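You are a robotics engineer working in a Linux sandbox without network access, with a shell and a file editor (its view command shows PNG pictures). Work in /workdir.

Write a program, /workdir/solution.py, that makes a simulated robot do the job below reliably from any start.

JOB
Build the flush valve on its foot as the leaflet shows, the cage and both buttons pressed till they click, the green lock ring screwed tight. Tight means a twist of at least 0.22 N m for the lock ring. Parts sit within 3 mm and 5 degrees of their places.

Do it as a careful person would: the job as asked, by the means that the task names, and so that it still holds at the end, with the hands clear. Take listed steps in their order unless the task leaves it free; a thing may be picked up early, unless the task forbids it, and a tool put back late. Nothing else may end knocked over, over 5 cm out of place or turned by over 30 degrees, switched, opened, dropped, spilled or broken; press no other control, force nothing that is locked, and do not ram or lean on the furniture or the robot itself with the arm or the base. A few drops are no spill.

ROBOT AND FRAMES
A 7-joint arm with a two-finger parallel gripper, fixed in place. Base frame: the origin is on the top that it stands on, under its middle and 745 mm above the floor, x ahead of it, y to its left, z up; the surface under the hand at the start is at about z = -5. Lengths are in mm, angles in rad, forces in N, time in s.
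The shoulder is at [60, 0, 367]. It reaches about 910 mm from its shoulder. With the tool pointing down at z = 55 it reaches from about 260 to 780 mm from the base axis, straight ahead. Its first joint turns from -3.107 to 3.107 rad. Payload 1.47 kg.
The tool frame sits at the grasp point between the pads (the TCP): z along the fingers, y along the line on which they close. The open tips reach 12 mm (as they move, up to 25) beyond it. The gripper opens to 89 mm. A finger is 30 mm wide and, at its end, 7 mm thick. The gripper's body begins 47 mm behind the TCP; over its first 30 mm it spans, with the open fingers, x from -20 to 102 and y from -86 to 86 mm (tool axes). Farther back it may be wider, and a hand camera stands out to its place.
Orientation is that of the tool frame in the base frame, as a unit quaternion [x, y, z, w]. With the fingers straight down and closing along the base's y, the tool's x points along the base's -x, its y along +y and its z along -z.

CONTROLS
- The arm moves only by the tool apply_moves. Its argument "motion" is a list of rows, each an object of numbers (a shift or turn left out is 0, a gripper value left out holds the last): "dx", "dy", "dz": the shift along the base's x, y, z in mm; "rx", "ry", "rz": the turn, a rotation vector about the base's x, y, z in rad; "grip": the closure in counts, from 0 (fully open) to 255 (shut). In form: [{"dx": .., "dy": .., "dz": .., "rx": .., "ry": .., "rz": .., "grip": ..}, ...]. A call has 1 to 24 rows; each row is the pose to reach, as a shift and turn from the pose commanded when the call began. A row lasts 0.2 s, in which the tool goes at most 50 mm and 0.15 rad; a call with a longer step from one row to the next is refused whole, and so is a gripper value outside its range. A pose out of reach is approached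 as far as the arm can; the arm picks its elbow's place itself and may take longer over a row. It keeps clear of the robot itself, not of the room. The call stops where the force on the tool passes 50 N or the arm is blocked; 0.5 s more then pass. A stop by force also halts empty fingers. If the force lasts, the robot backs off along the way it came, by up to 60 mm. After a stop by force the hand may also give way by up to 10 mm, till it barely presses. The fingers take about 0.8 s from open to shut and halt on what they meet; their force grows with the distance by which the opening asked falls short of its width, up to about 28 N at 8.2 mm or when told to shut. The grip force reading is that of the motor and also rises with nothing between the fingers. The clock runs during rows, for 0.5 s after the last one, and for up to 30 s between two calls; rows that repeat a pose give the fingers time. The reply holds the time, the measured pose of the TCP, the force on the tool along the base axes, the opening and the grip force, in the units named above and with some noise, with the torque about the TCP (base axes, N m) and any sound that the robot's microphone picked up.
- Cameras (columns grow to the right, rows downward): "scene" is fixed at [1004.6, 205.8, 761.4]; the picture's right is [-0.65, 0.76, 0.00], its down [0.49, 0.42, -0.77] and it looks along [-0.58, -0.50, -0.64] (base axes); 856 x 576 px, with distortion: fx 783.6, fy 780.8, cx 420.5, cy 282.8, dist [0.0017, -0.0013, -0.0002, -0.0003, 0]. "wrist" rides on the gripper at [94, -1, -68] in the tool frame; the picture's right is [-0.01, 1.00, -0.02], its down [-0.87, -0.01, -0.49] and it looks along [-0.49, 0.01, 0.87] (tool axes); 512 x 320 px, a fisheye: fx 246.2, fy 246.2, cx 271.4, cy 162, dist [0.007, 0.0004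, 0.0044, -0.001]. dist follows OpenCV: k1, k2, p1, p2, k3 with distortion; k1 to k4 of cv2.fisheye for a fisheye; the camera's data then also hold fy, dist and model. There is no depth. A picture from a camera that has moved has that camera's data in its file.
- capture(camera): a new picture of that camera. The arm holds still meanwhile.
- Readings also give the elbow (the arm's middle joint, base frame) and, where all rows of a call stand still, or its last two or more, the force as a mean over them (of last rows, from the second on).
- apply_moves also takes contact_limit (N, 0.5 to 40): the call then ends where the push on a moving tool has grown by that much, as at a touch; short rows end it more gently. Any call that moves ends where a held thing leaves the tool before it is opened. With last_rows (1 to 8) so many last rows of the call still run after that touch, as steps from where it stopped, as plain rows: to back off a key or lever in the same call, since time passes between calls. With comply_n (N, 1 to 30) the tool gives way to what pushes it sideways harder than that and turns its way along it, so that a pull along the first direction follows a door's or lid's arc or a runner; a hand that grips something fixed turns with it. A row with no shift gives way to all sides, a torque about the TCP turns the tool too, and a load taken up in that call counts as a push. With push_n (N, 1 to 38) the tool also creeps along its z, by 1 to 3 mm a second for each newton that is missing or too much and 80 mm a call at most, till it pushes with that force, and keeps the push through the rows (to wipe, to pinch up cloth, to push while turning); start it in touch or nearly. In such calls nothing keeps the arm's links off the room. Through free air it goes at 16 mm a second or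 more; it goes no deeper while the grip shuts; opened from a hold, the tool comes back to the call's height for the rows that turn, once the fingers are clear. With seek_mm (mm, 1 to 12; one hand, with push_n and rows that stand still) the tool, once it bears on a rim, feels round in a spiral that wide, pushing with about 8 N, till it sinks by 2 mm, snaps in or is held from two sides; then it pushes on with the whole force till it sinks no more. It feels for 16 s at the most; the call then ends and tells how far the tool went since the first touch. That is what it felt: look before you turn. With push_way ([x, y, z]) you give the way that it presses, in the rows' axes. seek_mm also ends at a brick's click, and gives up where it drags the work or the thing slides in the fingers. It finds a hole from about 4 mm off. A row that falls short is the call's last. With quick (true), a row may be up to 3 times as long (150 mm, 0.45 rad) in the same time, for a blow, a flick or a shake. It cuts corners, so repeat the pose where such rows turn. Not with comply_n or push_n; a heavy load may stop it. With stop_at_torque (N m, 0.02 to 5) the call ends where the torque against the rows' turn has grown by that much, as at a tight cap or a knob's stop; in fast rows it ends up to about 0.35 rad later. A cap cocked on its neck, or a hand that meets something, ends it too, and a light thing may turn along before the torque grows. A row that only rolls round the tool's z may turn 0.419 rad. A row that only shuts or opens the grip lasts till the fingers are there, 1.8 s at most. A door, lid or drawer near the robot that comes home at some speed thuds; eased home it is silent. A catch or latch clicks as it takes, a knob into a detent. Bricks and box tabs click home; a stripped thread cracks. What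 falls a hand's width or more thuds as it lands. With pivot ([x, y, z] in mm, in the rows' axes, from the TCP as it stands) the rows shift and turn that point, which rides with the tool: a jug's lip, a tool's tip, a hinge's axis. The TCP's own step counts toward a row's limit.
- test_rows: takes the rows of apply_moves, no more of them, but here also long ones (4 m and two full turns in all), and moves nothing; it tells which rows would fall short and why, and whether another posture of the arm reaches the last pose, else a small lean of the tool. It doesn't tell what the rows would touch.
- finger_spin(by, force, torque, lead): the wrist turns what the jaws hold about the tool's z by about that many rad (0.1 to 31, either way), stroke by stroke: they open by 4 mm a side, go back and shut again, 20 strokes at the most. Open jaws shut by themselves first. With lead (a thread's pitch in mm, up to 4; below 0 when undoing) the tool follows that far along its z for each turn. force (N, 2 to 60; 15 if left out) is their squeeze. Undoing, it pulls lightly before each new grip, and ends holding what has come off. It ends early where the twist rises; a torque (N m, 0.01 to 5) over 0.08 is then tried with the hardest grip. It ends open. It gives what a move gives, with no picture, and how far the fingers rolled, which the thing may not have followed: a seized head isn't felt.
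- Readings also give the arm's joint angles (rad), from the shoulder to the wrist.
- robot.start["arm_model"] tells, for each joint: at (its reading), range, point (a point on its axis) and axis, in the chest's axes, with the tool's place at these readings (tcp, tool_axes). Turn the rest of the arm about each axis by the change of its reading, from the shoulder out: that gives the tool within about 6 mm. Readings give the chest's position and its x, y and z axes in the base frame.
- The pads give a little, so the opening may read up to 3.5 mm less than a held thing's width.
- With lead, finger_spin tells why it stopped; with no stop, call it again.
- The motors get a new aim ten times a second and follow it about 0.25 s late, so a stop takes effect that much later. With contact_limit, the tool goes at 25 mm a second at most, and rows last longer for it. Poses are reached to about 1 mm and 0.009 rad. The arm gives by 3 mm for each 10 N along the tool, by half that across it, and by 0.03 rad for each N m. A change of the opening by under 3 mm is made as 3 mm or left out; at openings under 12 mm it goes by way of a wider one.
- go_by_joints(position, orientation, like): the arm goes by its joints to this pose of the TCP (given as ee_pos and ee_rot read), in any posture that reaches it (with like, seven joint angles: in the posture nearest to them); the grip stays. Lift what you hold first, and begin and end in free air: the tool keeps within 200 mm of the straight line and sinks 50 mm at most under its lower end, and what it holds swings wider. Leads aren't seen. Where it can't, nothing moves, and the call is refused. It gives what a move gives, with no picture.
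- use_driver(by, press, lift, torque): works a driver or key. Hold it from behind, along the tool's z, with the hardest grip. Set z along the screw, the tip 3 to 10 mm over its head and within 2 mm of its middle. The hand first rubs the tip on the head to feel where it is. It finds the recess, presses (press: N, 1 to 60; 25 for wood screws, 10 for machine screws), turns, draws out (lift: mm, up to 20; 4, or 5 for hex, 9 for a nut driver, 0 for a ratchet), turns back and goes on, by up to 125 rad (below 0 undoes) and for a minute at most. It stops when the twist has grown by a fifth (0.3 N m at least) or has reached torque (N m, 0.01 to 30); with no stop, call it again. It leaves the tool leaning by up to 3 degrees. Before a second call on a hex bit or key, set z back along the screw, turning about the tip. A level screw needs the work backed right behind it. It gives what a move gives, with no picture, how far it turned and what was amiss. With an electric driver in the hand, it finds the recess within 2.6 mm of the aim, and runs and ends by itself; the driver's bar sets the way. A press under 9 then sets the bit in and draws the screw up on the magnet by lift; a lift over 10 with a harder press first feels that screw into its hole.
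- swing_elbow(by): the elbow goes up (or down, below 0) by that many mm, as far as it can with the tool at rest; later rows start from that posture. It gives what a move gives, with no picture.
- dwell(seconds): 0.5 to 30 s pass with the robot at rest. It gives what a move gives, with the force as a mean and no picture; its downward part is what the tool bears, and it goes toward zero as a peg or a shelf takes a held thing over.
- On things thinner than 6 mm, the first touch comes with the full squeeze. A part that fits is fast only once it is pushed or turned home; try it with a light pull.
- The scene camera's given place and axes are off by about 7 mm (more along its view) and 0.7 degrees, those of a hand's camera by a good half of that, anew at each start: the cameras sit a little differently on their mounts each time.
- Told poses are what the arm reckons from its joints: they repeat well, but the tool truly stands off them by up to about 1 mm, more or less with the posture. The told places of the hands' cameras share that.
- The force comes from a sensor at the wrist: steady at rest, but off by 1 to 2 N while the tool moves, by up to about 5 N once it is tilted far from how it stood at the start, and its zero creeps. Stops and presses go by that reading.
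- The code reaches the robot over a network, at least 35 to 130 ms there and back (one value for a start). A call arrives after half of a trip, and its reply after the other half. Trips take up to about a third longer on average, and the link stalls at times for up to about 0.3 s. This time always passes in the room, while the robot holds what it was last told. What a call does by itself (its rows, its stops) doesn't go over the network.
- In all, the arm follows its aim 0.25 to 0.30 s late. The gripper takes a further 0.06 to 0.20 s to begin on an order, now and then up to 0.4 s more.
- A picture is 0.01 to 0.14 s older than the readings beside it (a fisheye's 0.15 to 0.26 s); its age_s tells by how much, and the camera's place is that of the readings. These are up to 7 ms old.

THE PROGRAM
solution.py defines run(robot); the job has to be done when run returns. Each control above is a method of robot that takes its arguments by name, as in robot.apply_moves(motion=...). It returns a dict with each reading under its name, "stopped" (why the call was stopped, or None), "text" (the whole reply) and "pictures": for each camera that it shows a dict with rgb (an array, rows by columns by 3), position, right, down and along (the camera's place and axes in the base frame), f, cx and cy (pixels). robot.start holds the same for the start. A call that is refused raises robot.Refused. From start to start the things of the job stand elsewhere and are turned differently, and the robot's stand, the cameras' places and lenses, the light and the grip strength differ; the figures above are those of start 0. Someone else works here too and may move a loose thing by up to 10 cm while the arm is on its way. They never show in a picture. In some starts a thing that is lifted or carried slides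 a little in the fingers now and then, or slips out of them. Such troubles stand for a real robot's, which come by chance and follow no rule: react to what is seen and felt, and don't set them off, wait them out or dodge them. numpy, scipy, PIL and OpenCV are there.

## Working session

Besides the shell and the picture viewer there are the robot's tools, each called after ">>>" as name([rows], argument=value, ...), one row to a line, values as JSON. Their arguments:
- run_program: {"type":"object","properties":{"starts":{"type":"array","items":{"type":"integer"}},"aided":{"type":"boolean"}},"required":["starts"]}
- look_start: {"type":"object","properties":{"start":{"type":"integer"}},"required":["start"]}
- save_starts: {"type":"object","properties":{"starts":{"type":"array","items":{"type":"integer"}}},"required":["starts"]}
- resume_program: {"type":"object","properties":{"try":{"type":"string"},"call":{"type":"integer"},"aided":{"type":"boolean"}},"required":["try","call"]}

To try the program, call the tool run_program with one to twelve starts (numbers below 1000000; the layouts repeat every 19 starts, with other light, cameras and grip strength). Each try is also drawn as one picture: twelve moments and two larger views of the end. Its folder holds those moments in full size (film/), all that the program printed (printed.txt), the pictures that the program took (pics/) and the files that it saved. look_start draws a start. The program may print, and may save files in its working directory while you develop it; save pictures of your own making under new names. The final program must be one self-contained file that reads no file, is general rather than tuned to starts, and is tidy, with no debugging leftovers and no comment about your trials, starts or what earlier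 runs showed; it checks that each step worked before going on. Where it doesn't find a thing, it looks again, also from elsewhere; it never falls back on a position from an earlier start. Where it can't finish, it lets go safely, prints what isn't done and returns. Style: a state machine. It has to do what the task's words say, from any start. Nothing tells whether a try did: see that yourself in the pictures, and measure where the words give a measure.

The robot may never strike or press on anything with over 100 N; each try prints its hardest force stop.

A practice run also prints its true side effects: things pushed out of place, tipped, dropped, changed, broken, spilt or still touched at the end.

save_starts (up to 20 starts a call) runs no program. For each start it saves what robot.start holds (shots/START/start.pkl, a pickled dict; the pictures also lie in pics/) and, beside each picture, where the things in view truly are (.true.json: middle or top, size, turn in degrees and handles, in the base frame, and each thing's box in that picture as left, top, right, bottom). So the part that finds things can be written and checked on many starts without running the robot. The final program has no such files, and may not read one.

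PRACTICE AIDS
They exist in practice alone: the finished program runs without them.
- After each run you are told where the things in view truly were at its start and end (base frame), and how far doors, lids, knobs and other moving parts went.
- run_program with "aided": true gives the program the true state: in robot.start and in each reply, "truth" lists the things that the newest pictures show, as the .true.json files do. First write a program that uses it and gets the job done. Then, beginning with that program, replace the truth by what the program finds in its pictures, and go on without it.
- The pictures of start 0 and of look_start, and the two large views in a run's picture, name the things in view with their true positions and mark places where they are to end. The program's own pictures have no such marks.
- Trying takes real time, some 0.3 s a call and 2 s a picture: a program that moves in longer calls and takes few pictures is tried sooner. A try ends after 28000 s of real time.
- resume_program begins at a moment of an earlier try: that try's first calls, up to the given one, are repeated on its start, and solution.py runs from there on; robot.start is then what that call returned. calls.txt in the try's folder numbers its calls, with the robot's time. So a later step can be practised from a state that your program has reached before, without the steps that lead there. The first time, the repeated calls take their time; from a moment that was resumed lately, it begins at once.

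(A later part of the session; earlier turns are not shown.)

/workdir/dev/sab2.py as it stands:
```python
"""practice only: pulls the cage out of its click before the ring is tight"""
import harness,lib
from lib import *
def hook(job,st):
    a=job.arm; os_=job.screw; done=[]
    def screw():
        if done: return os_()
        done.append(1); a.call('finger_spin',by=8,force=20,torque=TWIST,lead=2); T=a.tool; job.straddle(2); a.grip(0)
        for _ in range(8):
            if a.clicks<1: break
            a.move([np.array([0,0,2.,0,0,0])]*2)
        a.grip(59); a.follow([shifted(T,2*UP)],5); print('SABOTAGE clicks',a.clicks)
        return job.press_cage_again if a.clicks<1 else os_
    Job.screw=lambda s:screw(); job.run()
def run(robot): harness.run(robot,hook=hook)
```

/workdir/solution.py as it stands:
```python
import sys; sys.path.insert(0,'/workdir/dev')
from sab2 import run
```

>>> run_program(starts=[32,5], aided=true)

```text
start 32: the program ran to its end; ended at 627 s after 275 calls; force stops 0; side effects: none; picture: runs/057_start32/film.png
truly, at the start (base frame, mm): valve seal middle [483.0, -274.0, -2.0], turned 99.0 degrees; overflow tube middle [267.0, -31.0, 43.0], turned -170.0 degrees; float middle [371.0, -45.0, 4.0], turned -62.0 degrees; button bracket middle [215.0, -240.0, 0.0], turned -161.0 degrees; valve cage middle [155.0, -279.0, 17.0], turned -6.0 degrees; lock ring middle [510.0, -106.0, 2.0], turned 86.0 degrees; full flush button middle [601.0, -289.0, -2.0], turned 144.0 degrees; half flush button middle [633.0, -25.0, -4.0], turned -28.0 degrees; button stand middle [595.0, -218.0, 3.0], turned -153.0 degrees
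truly, at the end (base frame, mm): valve seal middle [335.0, -175.0, 30.0], turned 102.0 degrees; overflow tube middle [336.0, -174.0, 78.0], turned -168.0 degrees; button bracket middle [334.0, -162.0, 104.0], turned -179.0 degrees; valve cage middle [335.0, -172.0, 68.0], turned -178.0 degrees; lock ring middle [335.0, -175.0, 115.0], turned 77.0 degrees; full flush button middle [345.0, -130.0, 130.0], turned 4.0 degrees; half flush button middle [322.0, -131.0, 130.0], turned 20.0 degrees; leaflet middle [375.0, -447.0, 123.0], turned 179.0 degrees; button stand middle [595.0, -218.0, 3.0], turned -153.0 degrees
pick: the valve cage has moved
SABOTAGE clicks 0
The flush valve is built.

start 5: the program ran to its end; ended at 610 s after 288 calls; force stops 0; side effects: none; picture: runs/057_start5/film.png
truly, at the start (base frame, mm): valve seal middle [387.0, -176.0, 3.0], turned 75.0 degrees; overflow tube middle [215.0, 97.0, 48.0], turned -161.0 degrees; float middle [509.0, 61.0, 9.0], turned 171.0 degrees; button bracket middle [690.0, 15.0, 5.0], turned -127.0 degrees; valve cage middle [761.0, -121.0, 22.0], turned 129.0 degrees; lock ring middle [603.0, -253.0, 7.0], turned 0.0 degrees; full flush button middle [508.0, 256.0, 3.0], turned -26.0 degrees; half flush button middle [526.0, -11.0, 1.0], turned 143.0 degrees
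truly, at the end (base frame, mm): valve seal middle [601.0, -57.0, 35.0], turned 80.0 degrees; overflow tube middle [600.0, -56.0, 83.0], turned -155.0 degrees; button bracket middle [593.0, -66.0, 109.0], turned -41.0 degrees; valve cage middle [598.0, -59.0, 73.0], turned -40.0 degrees; lock ring middle [600.0, -57.0, 120.0], turned -6.0 degrees; full flush button middle [563.0, -82.0, 135.0], turned 136.0 degrees; half flush button middle [581.0, -97.0, 135.0], turned -104.0 degrees; button stand middle [367.0, 140.0, 8.0], turned -69.0 degrees
SABOTAGE clicks 0
The flush valve is built.
```

```bash
cd /workdir && ./build && wc -l solution.py && grep -n "log(\|DBG\|truth\|open(\|sabot" solution.py | head -20
```

```text
1899 solution.py
1899 solution.py
536:        light, logs = rgb.mean(2), np.log(rgb + 8)
```

```bash
cd /workdir && sed -n 1,420p solution.py
```

```text
"""Builds the flush valve on its foot: seal, tube, float, cage, bracket, lock ring and buttons.

The parts are found by fitting their shapes to the pictures of both cameras. Each one is taken
(stood up or fetched nearer first, where that is needed), looked at in the fingers, lowered to
its seat by touch, pressed or screwed home, and checked. Job, at the end, is the state machine.
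"""
import contextlib
import functools
import itertools
import re
from collections import Counter, namedtuple

import cv2
import numpy as np
from numpy.linalg import inv, norm
from scipy.optimize import least_squares
from scipy.spatial.transform import Rotation

# ---------------------------------------------------------------- geometry

UP = np.array([0.0, 0.0, 1.0])


def unit(v):
    v = np.asarray(v, float)
    return v / (norm(v, axis=-1, keepdims=True) + 1e-12)


def rot(vector):
    return cv2.Rodrigues(np.asarray(vector, float))[0]


def rotvec(matrix):
    return Rotation.from_matrix(matrix).as_rotvec()


def pose(position=(0, 0, 0), axes=None):
    frame = np.eye(4)
    frame[:3, 3] = position
    if axes is not None:
        frame[:3, :3] = axes
    return frame


def apply(frame, points):
    return np.asarray(points, float) @ frame[:3, :3].T + frame[:3, 3]


def shifted(frame, shift):
    return pose(shift) @ frame


def twist(step):
    """The frame made by a shift (first three numbers) and a turn (last three)."""
    return pose(step[:3], rot(step[3:]))


def spin(angle):
    return pose(axes=rot(UP * angle))


def level(angle):
    return np.array([np.cos(angle), np.sin(angle), 0.0])


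def heading(vector):
    return np.arctan2(vector[1], vector[0])


def wrap(angle):
    return (angle + np.pi) % (2 * np.pi) - np.pi


def circle(count):
    return np.arange(count) * 2 * np.pi / count


def between(a, b, share):
    """The frame that share of the way from a to b."""
    turn = rotvec(b[:3, :3] @ a[:3, :3].T)
    return pose(a[:3, 3] + share * (b[:3, 3] - a[:3, 3]), rot(share * turn) @ a[:3, :3])


def apart(a, b):
    """Distance and angle between two frames."""
    return norm(a[:3, 3] - b[:3, 3]), norm(rotvec(b[:3, :3] @ a[:3, :3].T))


def turn_onto(a, b):
    """The least rotation that takes direction a to direction b."""
    axis = np.cross(a, b)
    return rot(unit(axis) * np.arctan2(norm(axis), np.dot(a, b)))


def first(pair):
    return pair[0]


def ramp(value, low, high):
    return np.clip((value - low) / (high - low), 0, 1)


# ------------------------------------------------------------------ shapes

def stations(low, high, gap=2.5):
    count = max(1, int((high - low) / gap + 0.13))
    return low + (np.arange(count) + 0.5) * (high - low) / count


class Round:
    """A cylinder or tube along z."""

    def __init__(self, colour, radius, z0, z1, bore=0.0, at=(0, 0)):
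        self.colour, self.radius, self.z0, self.z1, self.bore = colour, radius, z0, z1, bore
        self.at = np.array([*at, 0.0])

    def hit(self, eye, rays, shrink):
        """How far each ray runs before it meets the solid."""
        eye = eye - self.at
        a = rays[:, 0] ** 2 + rays[:, 1] ** 2 + 1e-12
        middle = -(rays[:, :2] @ eye[:2]) / a
        miss = eye[:2] @ eye[:2] - a * middle ** 2
        outer = np.sqrt(np.maximum((self.radius - shrink) ** 2 - miss, 0) / a)
        t0 = (self.z0 + shrink - eye[2]) / (rays[:, 2] + 1e-12)
        t1 = (self.z1 - shrink - eye[2]) / (rays[:, 2] + 1e-12)
        near = np.maximum(np.minimum(t0, t1), middle - outer)
        far = np.minimum(np.maximum(t0, t1), middle + outer)
        if self.bore:
            inner = np.sqrt(np.maximum((self.bore + shrink) ** 2 - miss, 0) / a)
            near = np.where(abs(near - middle) < inner, middle + inner, near)
        return np.where((near < far) & (far > 0), near, np.inf)

    def edges(self, eye):
        """Points on the rims and on the outline seen from eye, with their tangents."""
        for radius in filter(None, (self.radius, self.bore)):
            angle = circle(int(12 + 2 * radius + 0.37))
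            out = np.c_[np.cos(angle), np.sin(angle), 0 * angle]
            for z in (self.z0, self.z1):
                yield self.at + radius * out + z * UP, np.c_[-out[:, 1], out[:, 0], 0 * angle]
        toward = (eye - self.at)[:2]
        spread = np.arccos(min(1.0, self.radius / (norm(toward) + 1e-9)))
        z = stations(self.z0, self.z1)[:, None]
        for side in (-spread, spread):
            yield self.at + self.radius * level(heading(toward) + side) + z * UP, 0 * z + UP

    def distance(self, points):
        r = np.hypot(points[..., 0] - self.at[0], points[..., 1] - self.at[1]) - self.radius
        z = np.maximum(self.z0 - points[..., 2], points[..., 2] - self.z1)
        return np.hypot(np.maximum(r, 0), np.maximum(z, 0)) + np.minimum(np.maximum(r, z), 0)


class Block:
    """A box, given by its spans along the axes of a frame."""

    def __init__(self, colour, x, y, z, frame=None):
        self.colour = colour
        self.low, self.high = np.array([x, y, z], float).T
        self.frame = np.eye(4) if frame is None else frame
        self.back = inv(self.frame)

    def hit(self, eye, rays, shrink):
        eye, rays = apply(self.back, eye), rays @ self.frame[:3, :3] + 1e-12
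        t0, t1 = (self.low + shrink - eye) / rays, (self.high - shrink - eye) / rays
        near, far = np.minimum(t0, t1).max(1), np.maximum(t0, t1).min(1)
        return np.where((near < far) & (far > 0), near, np.inf)

    def edges(self, eye):
        for axis in range(3):
            length = self.high[axis] - self.low[axis]
            run = stations(self.low[axis], self.high[axis], max(2.5, length / 40))
            others = [i for i in range(3) if i != axis]
            corners = list(itertools.product(*zip(self.low[others], self.high[others])))
            points = np.zeros((4 * len(run), 3))
            points[:, axis] = np.tile(run, 4)
            points[:, others] = np.repeat(corners, len(run), 0)
            yield apply(self.frame, points), 0 * points + self.frame[:3, axis]

    def distance(self, points):
        points = apply(self.back, points)
        out = np.maximum(self.low - points, points - self.high)
        return norm(np.maximum(out, 0), axis=-1) + np.minimum(out.max(-1), 0)


class Shape:
    """A rigid thing made of coloured solids."""

    def __init__(self, *solids):
        self.solids = solids
        points = self.edges(np.array([1e3, 0, 0]))[0]
        self.low, self.high = points.min(0), points.max(0)
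        self.middle = (self.low + self.high) / 2
        self.span = norm(points - self.middle, axis=1).max()
        self.points = points[::3]

    def edges(self, eye):
        points, tangents = zip(*(edge for solid in self.solids for edge in solid.edges(eye)))
        return np.concatenate(points), np.concatenate(tangents)

    def hits(self, frame, eye, rays, shrink=0.0):
        """Ray lengths to each solid (rows), with the shape placed at frame."""
        back = inv(frame)
        eye, rays = apply(back, eye), rays @ back[:3, :3].T
        return np.array([solid.hit(eye, rays, shrink) for solid in self.solids])

    def outline(self, frame, eye):
        """Edge points and tangents (own frame), and how plainly each shows from eye."""
        points, tangents = self.edges(apply(inv(frame), eye))
        sight = apply(frame, points) - eye
        behind = self.hits(frame, eye, unit(sight), 0.1).min(0) - norm(sight, axis=1)
        return points, tangents, (behind > 0) * np.where(behind > 2.5, 1.0, 0.55)

    def distance(self, frame, points):
        points = (points - frame[:3, 3]) @ frame[:3, :3]
        return np.min([solid.distance(points) for solid in self.solids], axis=0)


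# A part's origin is in its underside; z is its axis and x points to its notch, rib or sockets.
SOCKETS = {"full flush button": (44.0, -11.5), "half flush button": (44.0, 11.5)}
NOTCH = Shape(Block("grey", (30, 38.2), (3.6, 6.5), (24, 34.2)),
              Block("grey", (30, 38.2), (-6.5, -3.6), (24, 34.2)))
DRUM = Shape(Round("grey", 29, 0, 79.3), Round("grey", 18.5, 79.3, 108))
PIN_TOP = 71.6
SHAPES = {
    "foot": Shape(
        Block("wood", (-58, 58), (-61.8, 61.8), (0, 18)), *NOTCH.solids,
        Round("grey", 38.7, 18, 24, 24), Round("grey", 24.3, 24, 32, 20.2),
        Round("black", 24, 18, 24), Round("grey", 5.1, 24, 70.7),
        *[Round("grey", 3.7, 17, 18.3, at=(x, y)) for x in (-49.5, 49.5) for y in (-53.4, 53.4)]),
    "valve seal": Shape(Round("red", 24, 0, 2.6, 5.5), Round("red", 8.8, 2.6, 15, 5.5)),
    "overflow tube": Shape(
        Round("white", 22, 0.5, 3, 9.3), Round("white", 14, 3, 104, 9.3),
        Round("white", 18, 26, 28.5)),
    "float": Shape(Round("blue", 24, 1, 27, 14.7)),
    "valve cage": Shape(
        Round("grey", 28.8, 0, 11.7, 25.7), Round("grey", 29, 37.9, 79.3, 26),
        Round("grey", 28.5, 76, 79, 16), Round("grey", 18.5, 79.3, 108, 14.9),
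        Block("yellow", (28, 35.4), (-2.5, 2.5), (0, 89)),
        *[Block("grey", (26, 28), (-7.3, 7.3), (11.7, 37.9), spin(a)) for a in circle(4)]),
    "button bracket": Shape(
        Round("black", 27, 0, 8, 19.7), Block("black", (23, 48), (-15, 15), (0, 7.9)),
        *[Round("black", 8.1, 0, 12.5, at=at) for at in SOCKETS.values()],
        Round("white", 8.2, 12.5, 20, 5.8, SOCKETS["full flush button"]),
        Round("green", 8.2, 12.5, 20, 5.8, SOCKETS["half flush button"])),
    "lock ring": Shape(Round("green", 24.5, 0.3, 23.5, 19.6)),
    "full flush button": Shape(Round("white", 4, 0.3, 52.2), Round("white", 10.9, 52.2, 63)),
    "half flush button": Shape(Round("green", 4, 0.3, 52.2), Round("green", 7.8, 52.2, 63.2)),
    "button stand": Shape(
        Block("wood", (-50, 50), (-24, 24), (0, 26)),
        *[Round("hole", 5, 25, 26.3, at=(x, 0)) for x in (-25, 25)]),
}
PAGE = pose(axes=rot([0, -np.pi / 6, 0]))
SHAPES["leaflet"] = Shape(Block("white", (-1.5, 0), (-210, 210), (0, 306), PAGE),
                          Block("white", (-193, -1), (-210, 210), (0, 1)))
# The coloured patches of the leaflet's drawings: colour, place across and up the page.
PRINT = [("red", -55, 261), ("red", -80, 202), ("blue", 107, 261), ("blue", 81, 215),
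         ("green", -55, 129), ("green", 81, 100), ("green", -81, 72)]
WALL = Shape(Block("grey", (-400, -215), (-900, 900), (0, 1200)))
PEDESTAL = Shape(
    Block("black", (-140, 141), (-131, 221), (74, 100)), Round("grey", 117, -10, 74),
    Round("white", 64, 100, 430, at=(60, 0)), Round("black", 40, 100, 1200, at=(-100, 170)))


def lying(height, rise):
    """A part with its origin at that height and its axis rising by that angle toward +x."""
    return pose(height * UP, rot([0, np.pi / 2 - rise, 0]))


# How a thing is looked for: its colour, the radius of a patch of it, and its ways to rest.
Look = namedtuple("Look", "colour size rests")
STANDING = np.eye(4)
LOOKS = {
    "foot": Look("grey", 36, [STANDING]),
    "valve seal": Look("red", 22, [STANDING, lying(15, -np.pi / 2), lying(17, -0.91)]),
    "float": Look("blue", 24, [STANDING, lying(24, 0)]),
    "lock ring": Look("green", 26, [STANDING, lying(25, 0)]),
    "valve cage": Look("grey", 36, [lying(29, 0), STANDING]),
    "overflow tube": Look("white", 22, [STANDING, lying(22, -0.08)]),
    "button bracket": Look("black", 28, [STANDING, lying(12.9, -1.76)]),
    "half flush button": Look("green", 14, [lying(4, 0.08)]),
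    "full flush button": Look("white", 14, [lying(4, 0.135)]),
    "button stand": Look("hole", 7, [STANDING]),
}
KEYED = ("foot", "valve cage", "button bracket", "button stand")
SOFT = ("valve seal",)
VIVID = ("red", "blue", "green")
CLICKING = ("valve cage", *SOCKETS)

# Where a part goes, in the leaflet's order: the height of its underside when it is home, how far
# it slides down to get there, how near to home it has passed every rim, and the push to seat it.
Seat = namedtuple("Seat", "home travel slack push")
SEATS = {
    "valve seal": Seat(32, 40, 1.5, 35),
    "overflow tube": Seat(35.5, 37, 5, 12),
    "float": Seat(64.5, 76, 5, 10),
    "valve cage": Seat(24, 116, 6, 12),
    "button bracket": Seat(104, 36, 4.5, 10),
    "lock ring": Seat(113.5, 27, 9.5, 10),
    "half flush button": Seat(109, 15, 4, 10),
    "full flush button": Seat(109, 15, 4, 10),
}


def upright(frame):
    return frame[2, 2] > 0.8


# --------------------------------------------------------- the robot's body

WIDE = 88.9
EYE = np.array([94.0, 0.0, -68.0])
SHOULDER = np.array([60.0, 0.0, 367.0])


def tip_length(opening):
    """How far the finger tips stand beyond the TCP."""
    return float(np.interp(opening, [0, 19, 33, 47, 61, 75, WIDE],
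                           [24.8, 25.6, 25.0, 23.5, 21.1, 17.6, 12.4]))


def hand_shape(opening):
    half, tip = opening / 2, tip_length(opening)
    fingers = [Block("black", x, y, z, spin(side)) for side in (0, np.pi) for x, y, z in (
        ((-16, 16), (half, half + 7), (tip - 42, tip)),
        ((-10, 10), (half + 7, half + 15), (tip - 50, tip - 7)),
        ((-15, 15), (half / 2 + 4, half + 24), (-50, tip - 42)))]
    return Shape(*fingers)


@functools.lru_cache(None)
def hand_balls(opening):
    """Balls (x, y, z, radius in the tool frame) that stand for the fingers and for the rest."""
    half, tip = opening / 2, tip_length(opening)
    finger = [(x, half + 3.5, tip - z, 3.5) for x in (-12.5, -4, 4, 12.5) for z in (3.5, 13, 25, 38)]
    finger += [(x, half + 8, tip - z, 7) for x in (-3, 3) for z in (14, 28, 42)]
    finger += [(0, half + 16, tip - 56, 14), (0, half + 30, tip - 75, 18)]
    finger += [(0, y, -68, 21) for y in (10, 32)]
    rest = [(0, 22, -92, 38), (0, 14, -125, 44), (42, 10, -98, 28), (0, 0, -165, 46),
            (0, 0, -205, 48), (0, 0, -250, 55)]
    finger, rest = (np.r_[balls, np.multiply(balls, (1, -1, 1, 1))] for balls in (finger, rest))
    return finger, np.r_[rest * (-1, 1, 1, 1), [(94, 0, -82, 31), (62, 0, -108, 22)]]


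def rod(start, end, radius):
    frame = pose(start, turn_onto(UP, unit(end - start + 1e-3)))
    return Shape(Round("white", radius, -0.8 * radius, norm(end - start) + 0.8 * radius)), frame


class Kinematics:
    def __init__(self, start):
        model = start["arm_model"]
        chest = np.array(start["chest position"], float)
        self.rest = np.array(model["at"])
        self.low, self.high = np.array(model["range"]).T
        self.points, self.axes = chest + model["point"], unit(model["axis"])
        self.tool = pose(chest + model["tcp"], np.array(model["tool_axes"]).T)
        self.skew = [np.cross(np.eye(3), axis) for axis in self.axes]

    def forward(self, joints):
        """Tool frames, joint points and joint axes for rows of joint angles."""
        joints = np.atleast_2d(joints)
        frames = np.tile(np.eye(4), (len(joints), 1, 1))
        turn, shift, points, axes = frames[:, :3, :3], frames[:, :3, 3], [], []
        for j, skew in enumerate(self.skew):
            points.append(turn @ self.points[j] + shift)
            axes.append(turn @ self.axes[j])
            angle = (joints[:, j] - self.rest[j])[:, None, None]
            turn = turn @ (np.eye(3) + np.sin(angle) * skew + (1 - np.cos(angle)) * (skew @ skew))
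            shift = points[-1] - turn @ self.points[j]
        frames[:, :3, :3], frames[:, :3, 3] = turn, shift
        return frames @ self.tool, np.stack(points, 1), np.stack(axes, 1)

    def inverse(self, frames, seed=None):
        """Joint angles for these tool frames, and whether each is reached."""
        frames = np.reshape(frames, (-1, 4, 4))
        joints = np.zeros((len(frames), 7)) + ([0, 0.2, 0, 1.9, 0, 1.1, 0] if seed is None else seed)
        if seed is None:
            joints[:, 0] = heading((frames[:, :3, 3] - 200 * frames[:, :3, 2] - SHOULDER).T)
            local = self.forward(joints)[0][:, :3, :2].transpose(0, 2, 1) @ frames[:, :3, :2]
            joints[:, 6] = np.arctan2(local[:, 1, 0] - local[:, 0, 1], local[:, 0, 0] + local[:, 1, 1])
        ease = np.array([1, 1, 0.3, 1, 1, 1, 1])
        busy = np.ones(len(frames), bool)
        for _ in range(40):
            tools, points, axes = self.forward(joints[busy])
            miss = np.c_[(frames[busy, :3, 3] - tools[:, :3, 3]) / 300,
                         rotvec(frames[busy, :3, :3] @ tools[:, :3, :3].transpose(0, 2, 1))]
            slopes = np.dstack([np.cross(axes, tools[:, None, :3, 3] - points) / 300, axes])
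            slopes *= ease[:, None]
            damped = slopes.transpose(0, 2, 1) @ slopes + 1e-3 * np.eye(6)
            step = ease * (slopes @ np.linalg.solve(damped, miss[..., None]))[..., 0]
            joints[busy] += step / np.maximum(1, abs(step).max(1, keepdims=True) / 0.4)
            joints[:, 6] = wrap(joints[:, 6])
            joints[:, :6] = joints[:, :6].clip(self.low[:6], self.high[:6])
            busy[busy] = norm(miss, axis=1) > 5e-4
            if not busy.any():
                break
        return joints, ~busy

    @staticmethod
    def strain(joints):
        """How awkward each posture is: near a joint's end, folded up or stretched out."""
        return (8 * ramp(abs(joints[:, 6]), 2.3, 2.95) ** 3 + 99 * (abs(joints[:, 6]) > 2.92)
                + 3 * ramp(-joints[:, 3], -0.85, -0.45) ** 2 + 8 * ramp(joints[:, 3], 2.8, 3.15) ** 2
                + 3 * ramp(abs(joints[:, 4]), 0.9, 2.6) ** 2 + 3 * ramp(joints[:, 5], 2.0, 2.9) ** 2)

    def balls(self, joints):
        """Balls around the wrist, the forearm and the elbow, and those around the upper arm."""
        _, points, axes = self.forward(joints)
        fore = [points[:, 4] - back * axes[:, 4] for back in range(0, 360, 50)] + [points[:, 3]]
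        upper = [points[:, 1] + up * axes[:, 2] for up in range(0, 300, 50)]
        return np.stack(fore, 1), np.stack(upper, 1)

    def silhouette(self, joints):
        """Generous stand-ins for the arm, to blank it out of the scene picture."""
        (tool,), (p,), (a,) = self.forward(joints)
        hand = Shape(Block("white", (-62, 42), (-60, 60), (-160, -40)),
                     Block("black", (-24, 24), (-95, 95), (-90, 32)),
                     Block("black", (30, 120), (-22, 22), (-130, -55)))
        return [rod(p[1], p[2], 85), rod(p[1] - 45 * a[1], p[1] + 60 * a[1], 75),
                rod(p[3] - 60 * a[3], p[3] + 60 * a[3], 70), rod(p[4] - 300 * a[4], p[4], 70),
                rod(p[5], p[6] - 105 * a[6], 65), rod(p[6] - 105 * a[6], p[6], 52), (hand, tool)]
```

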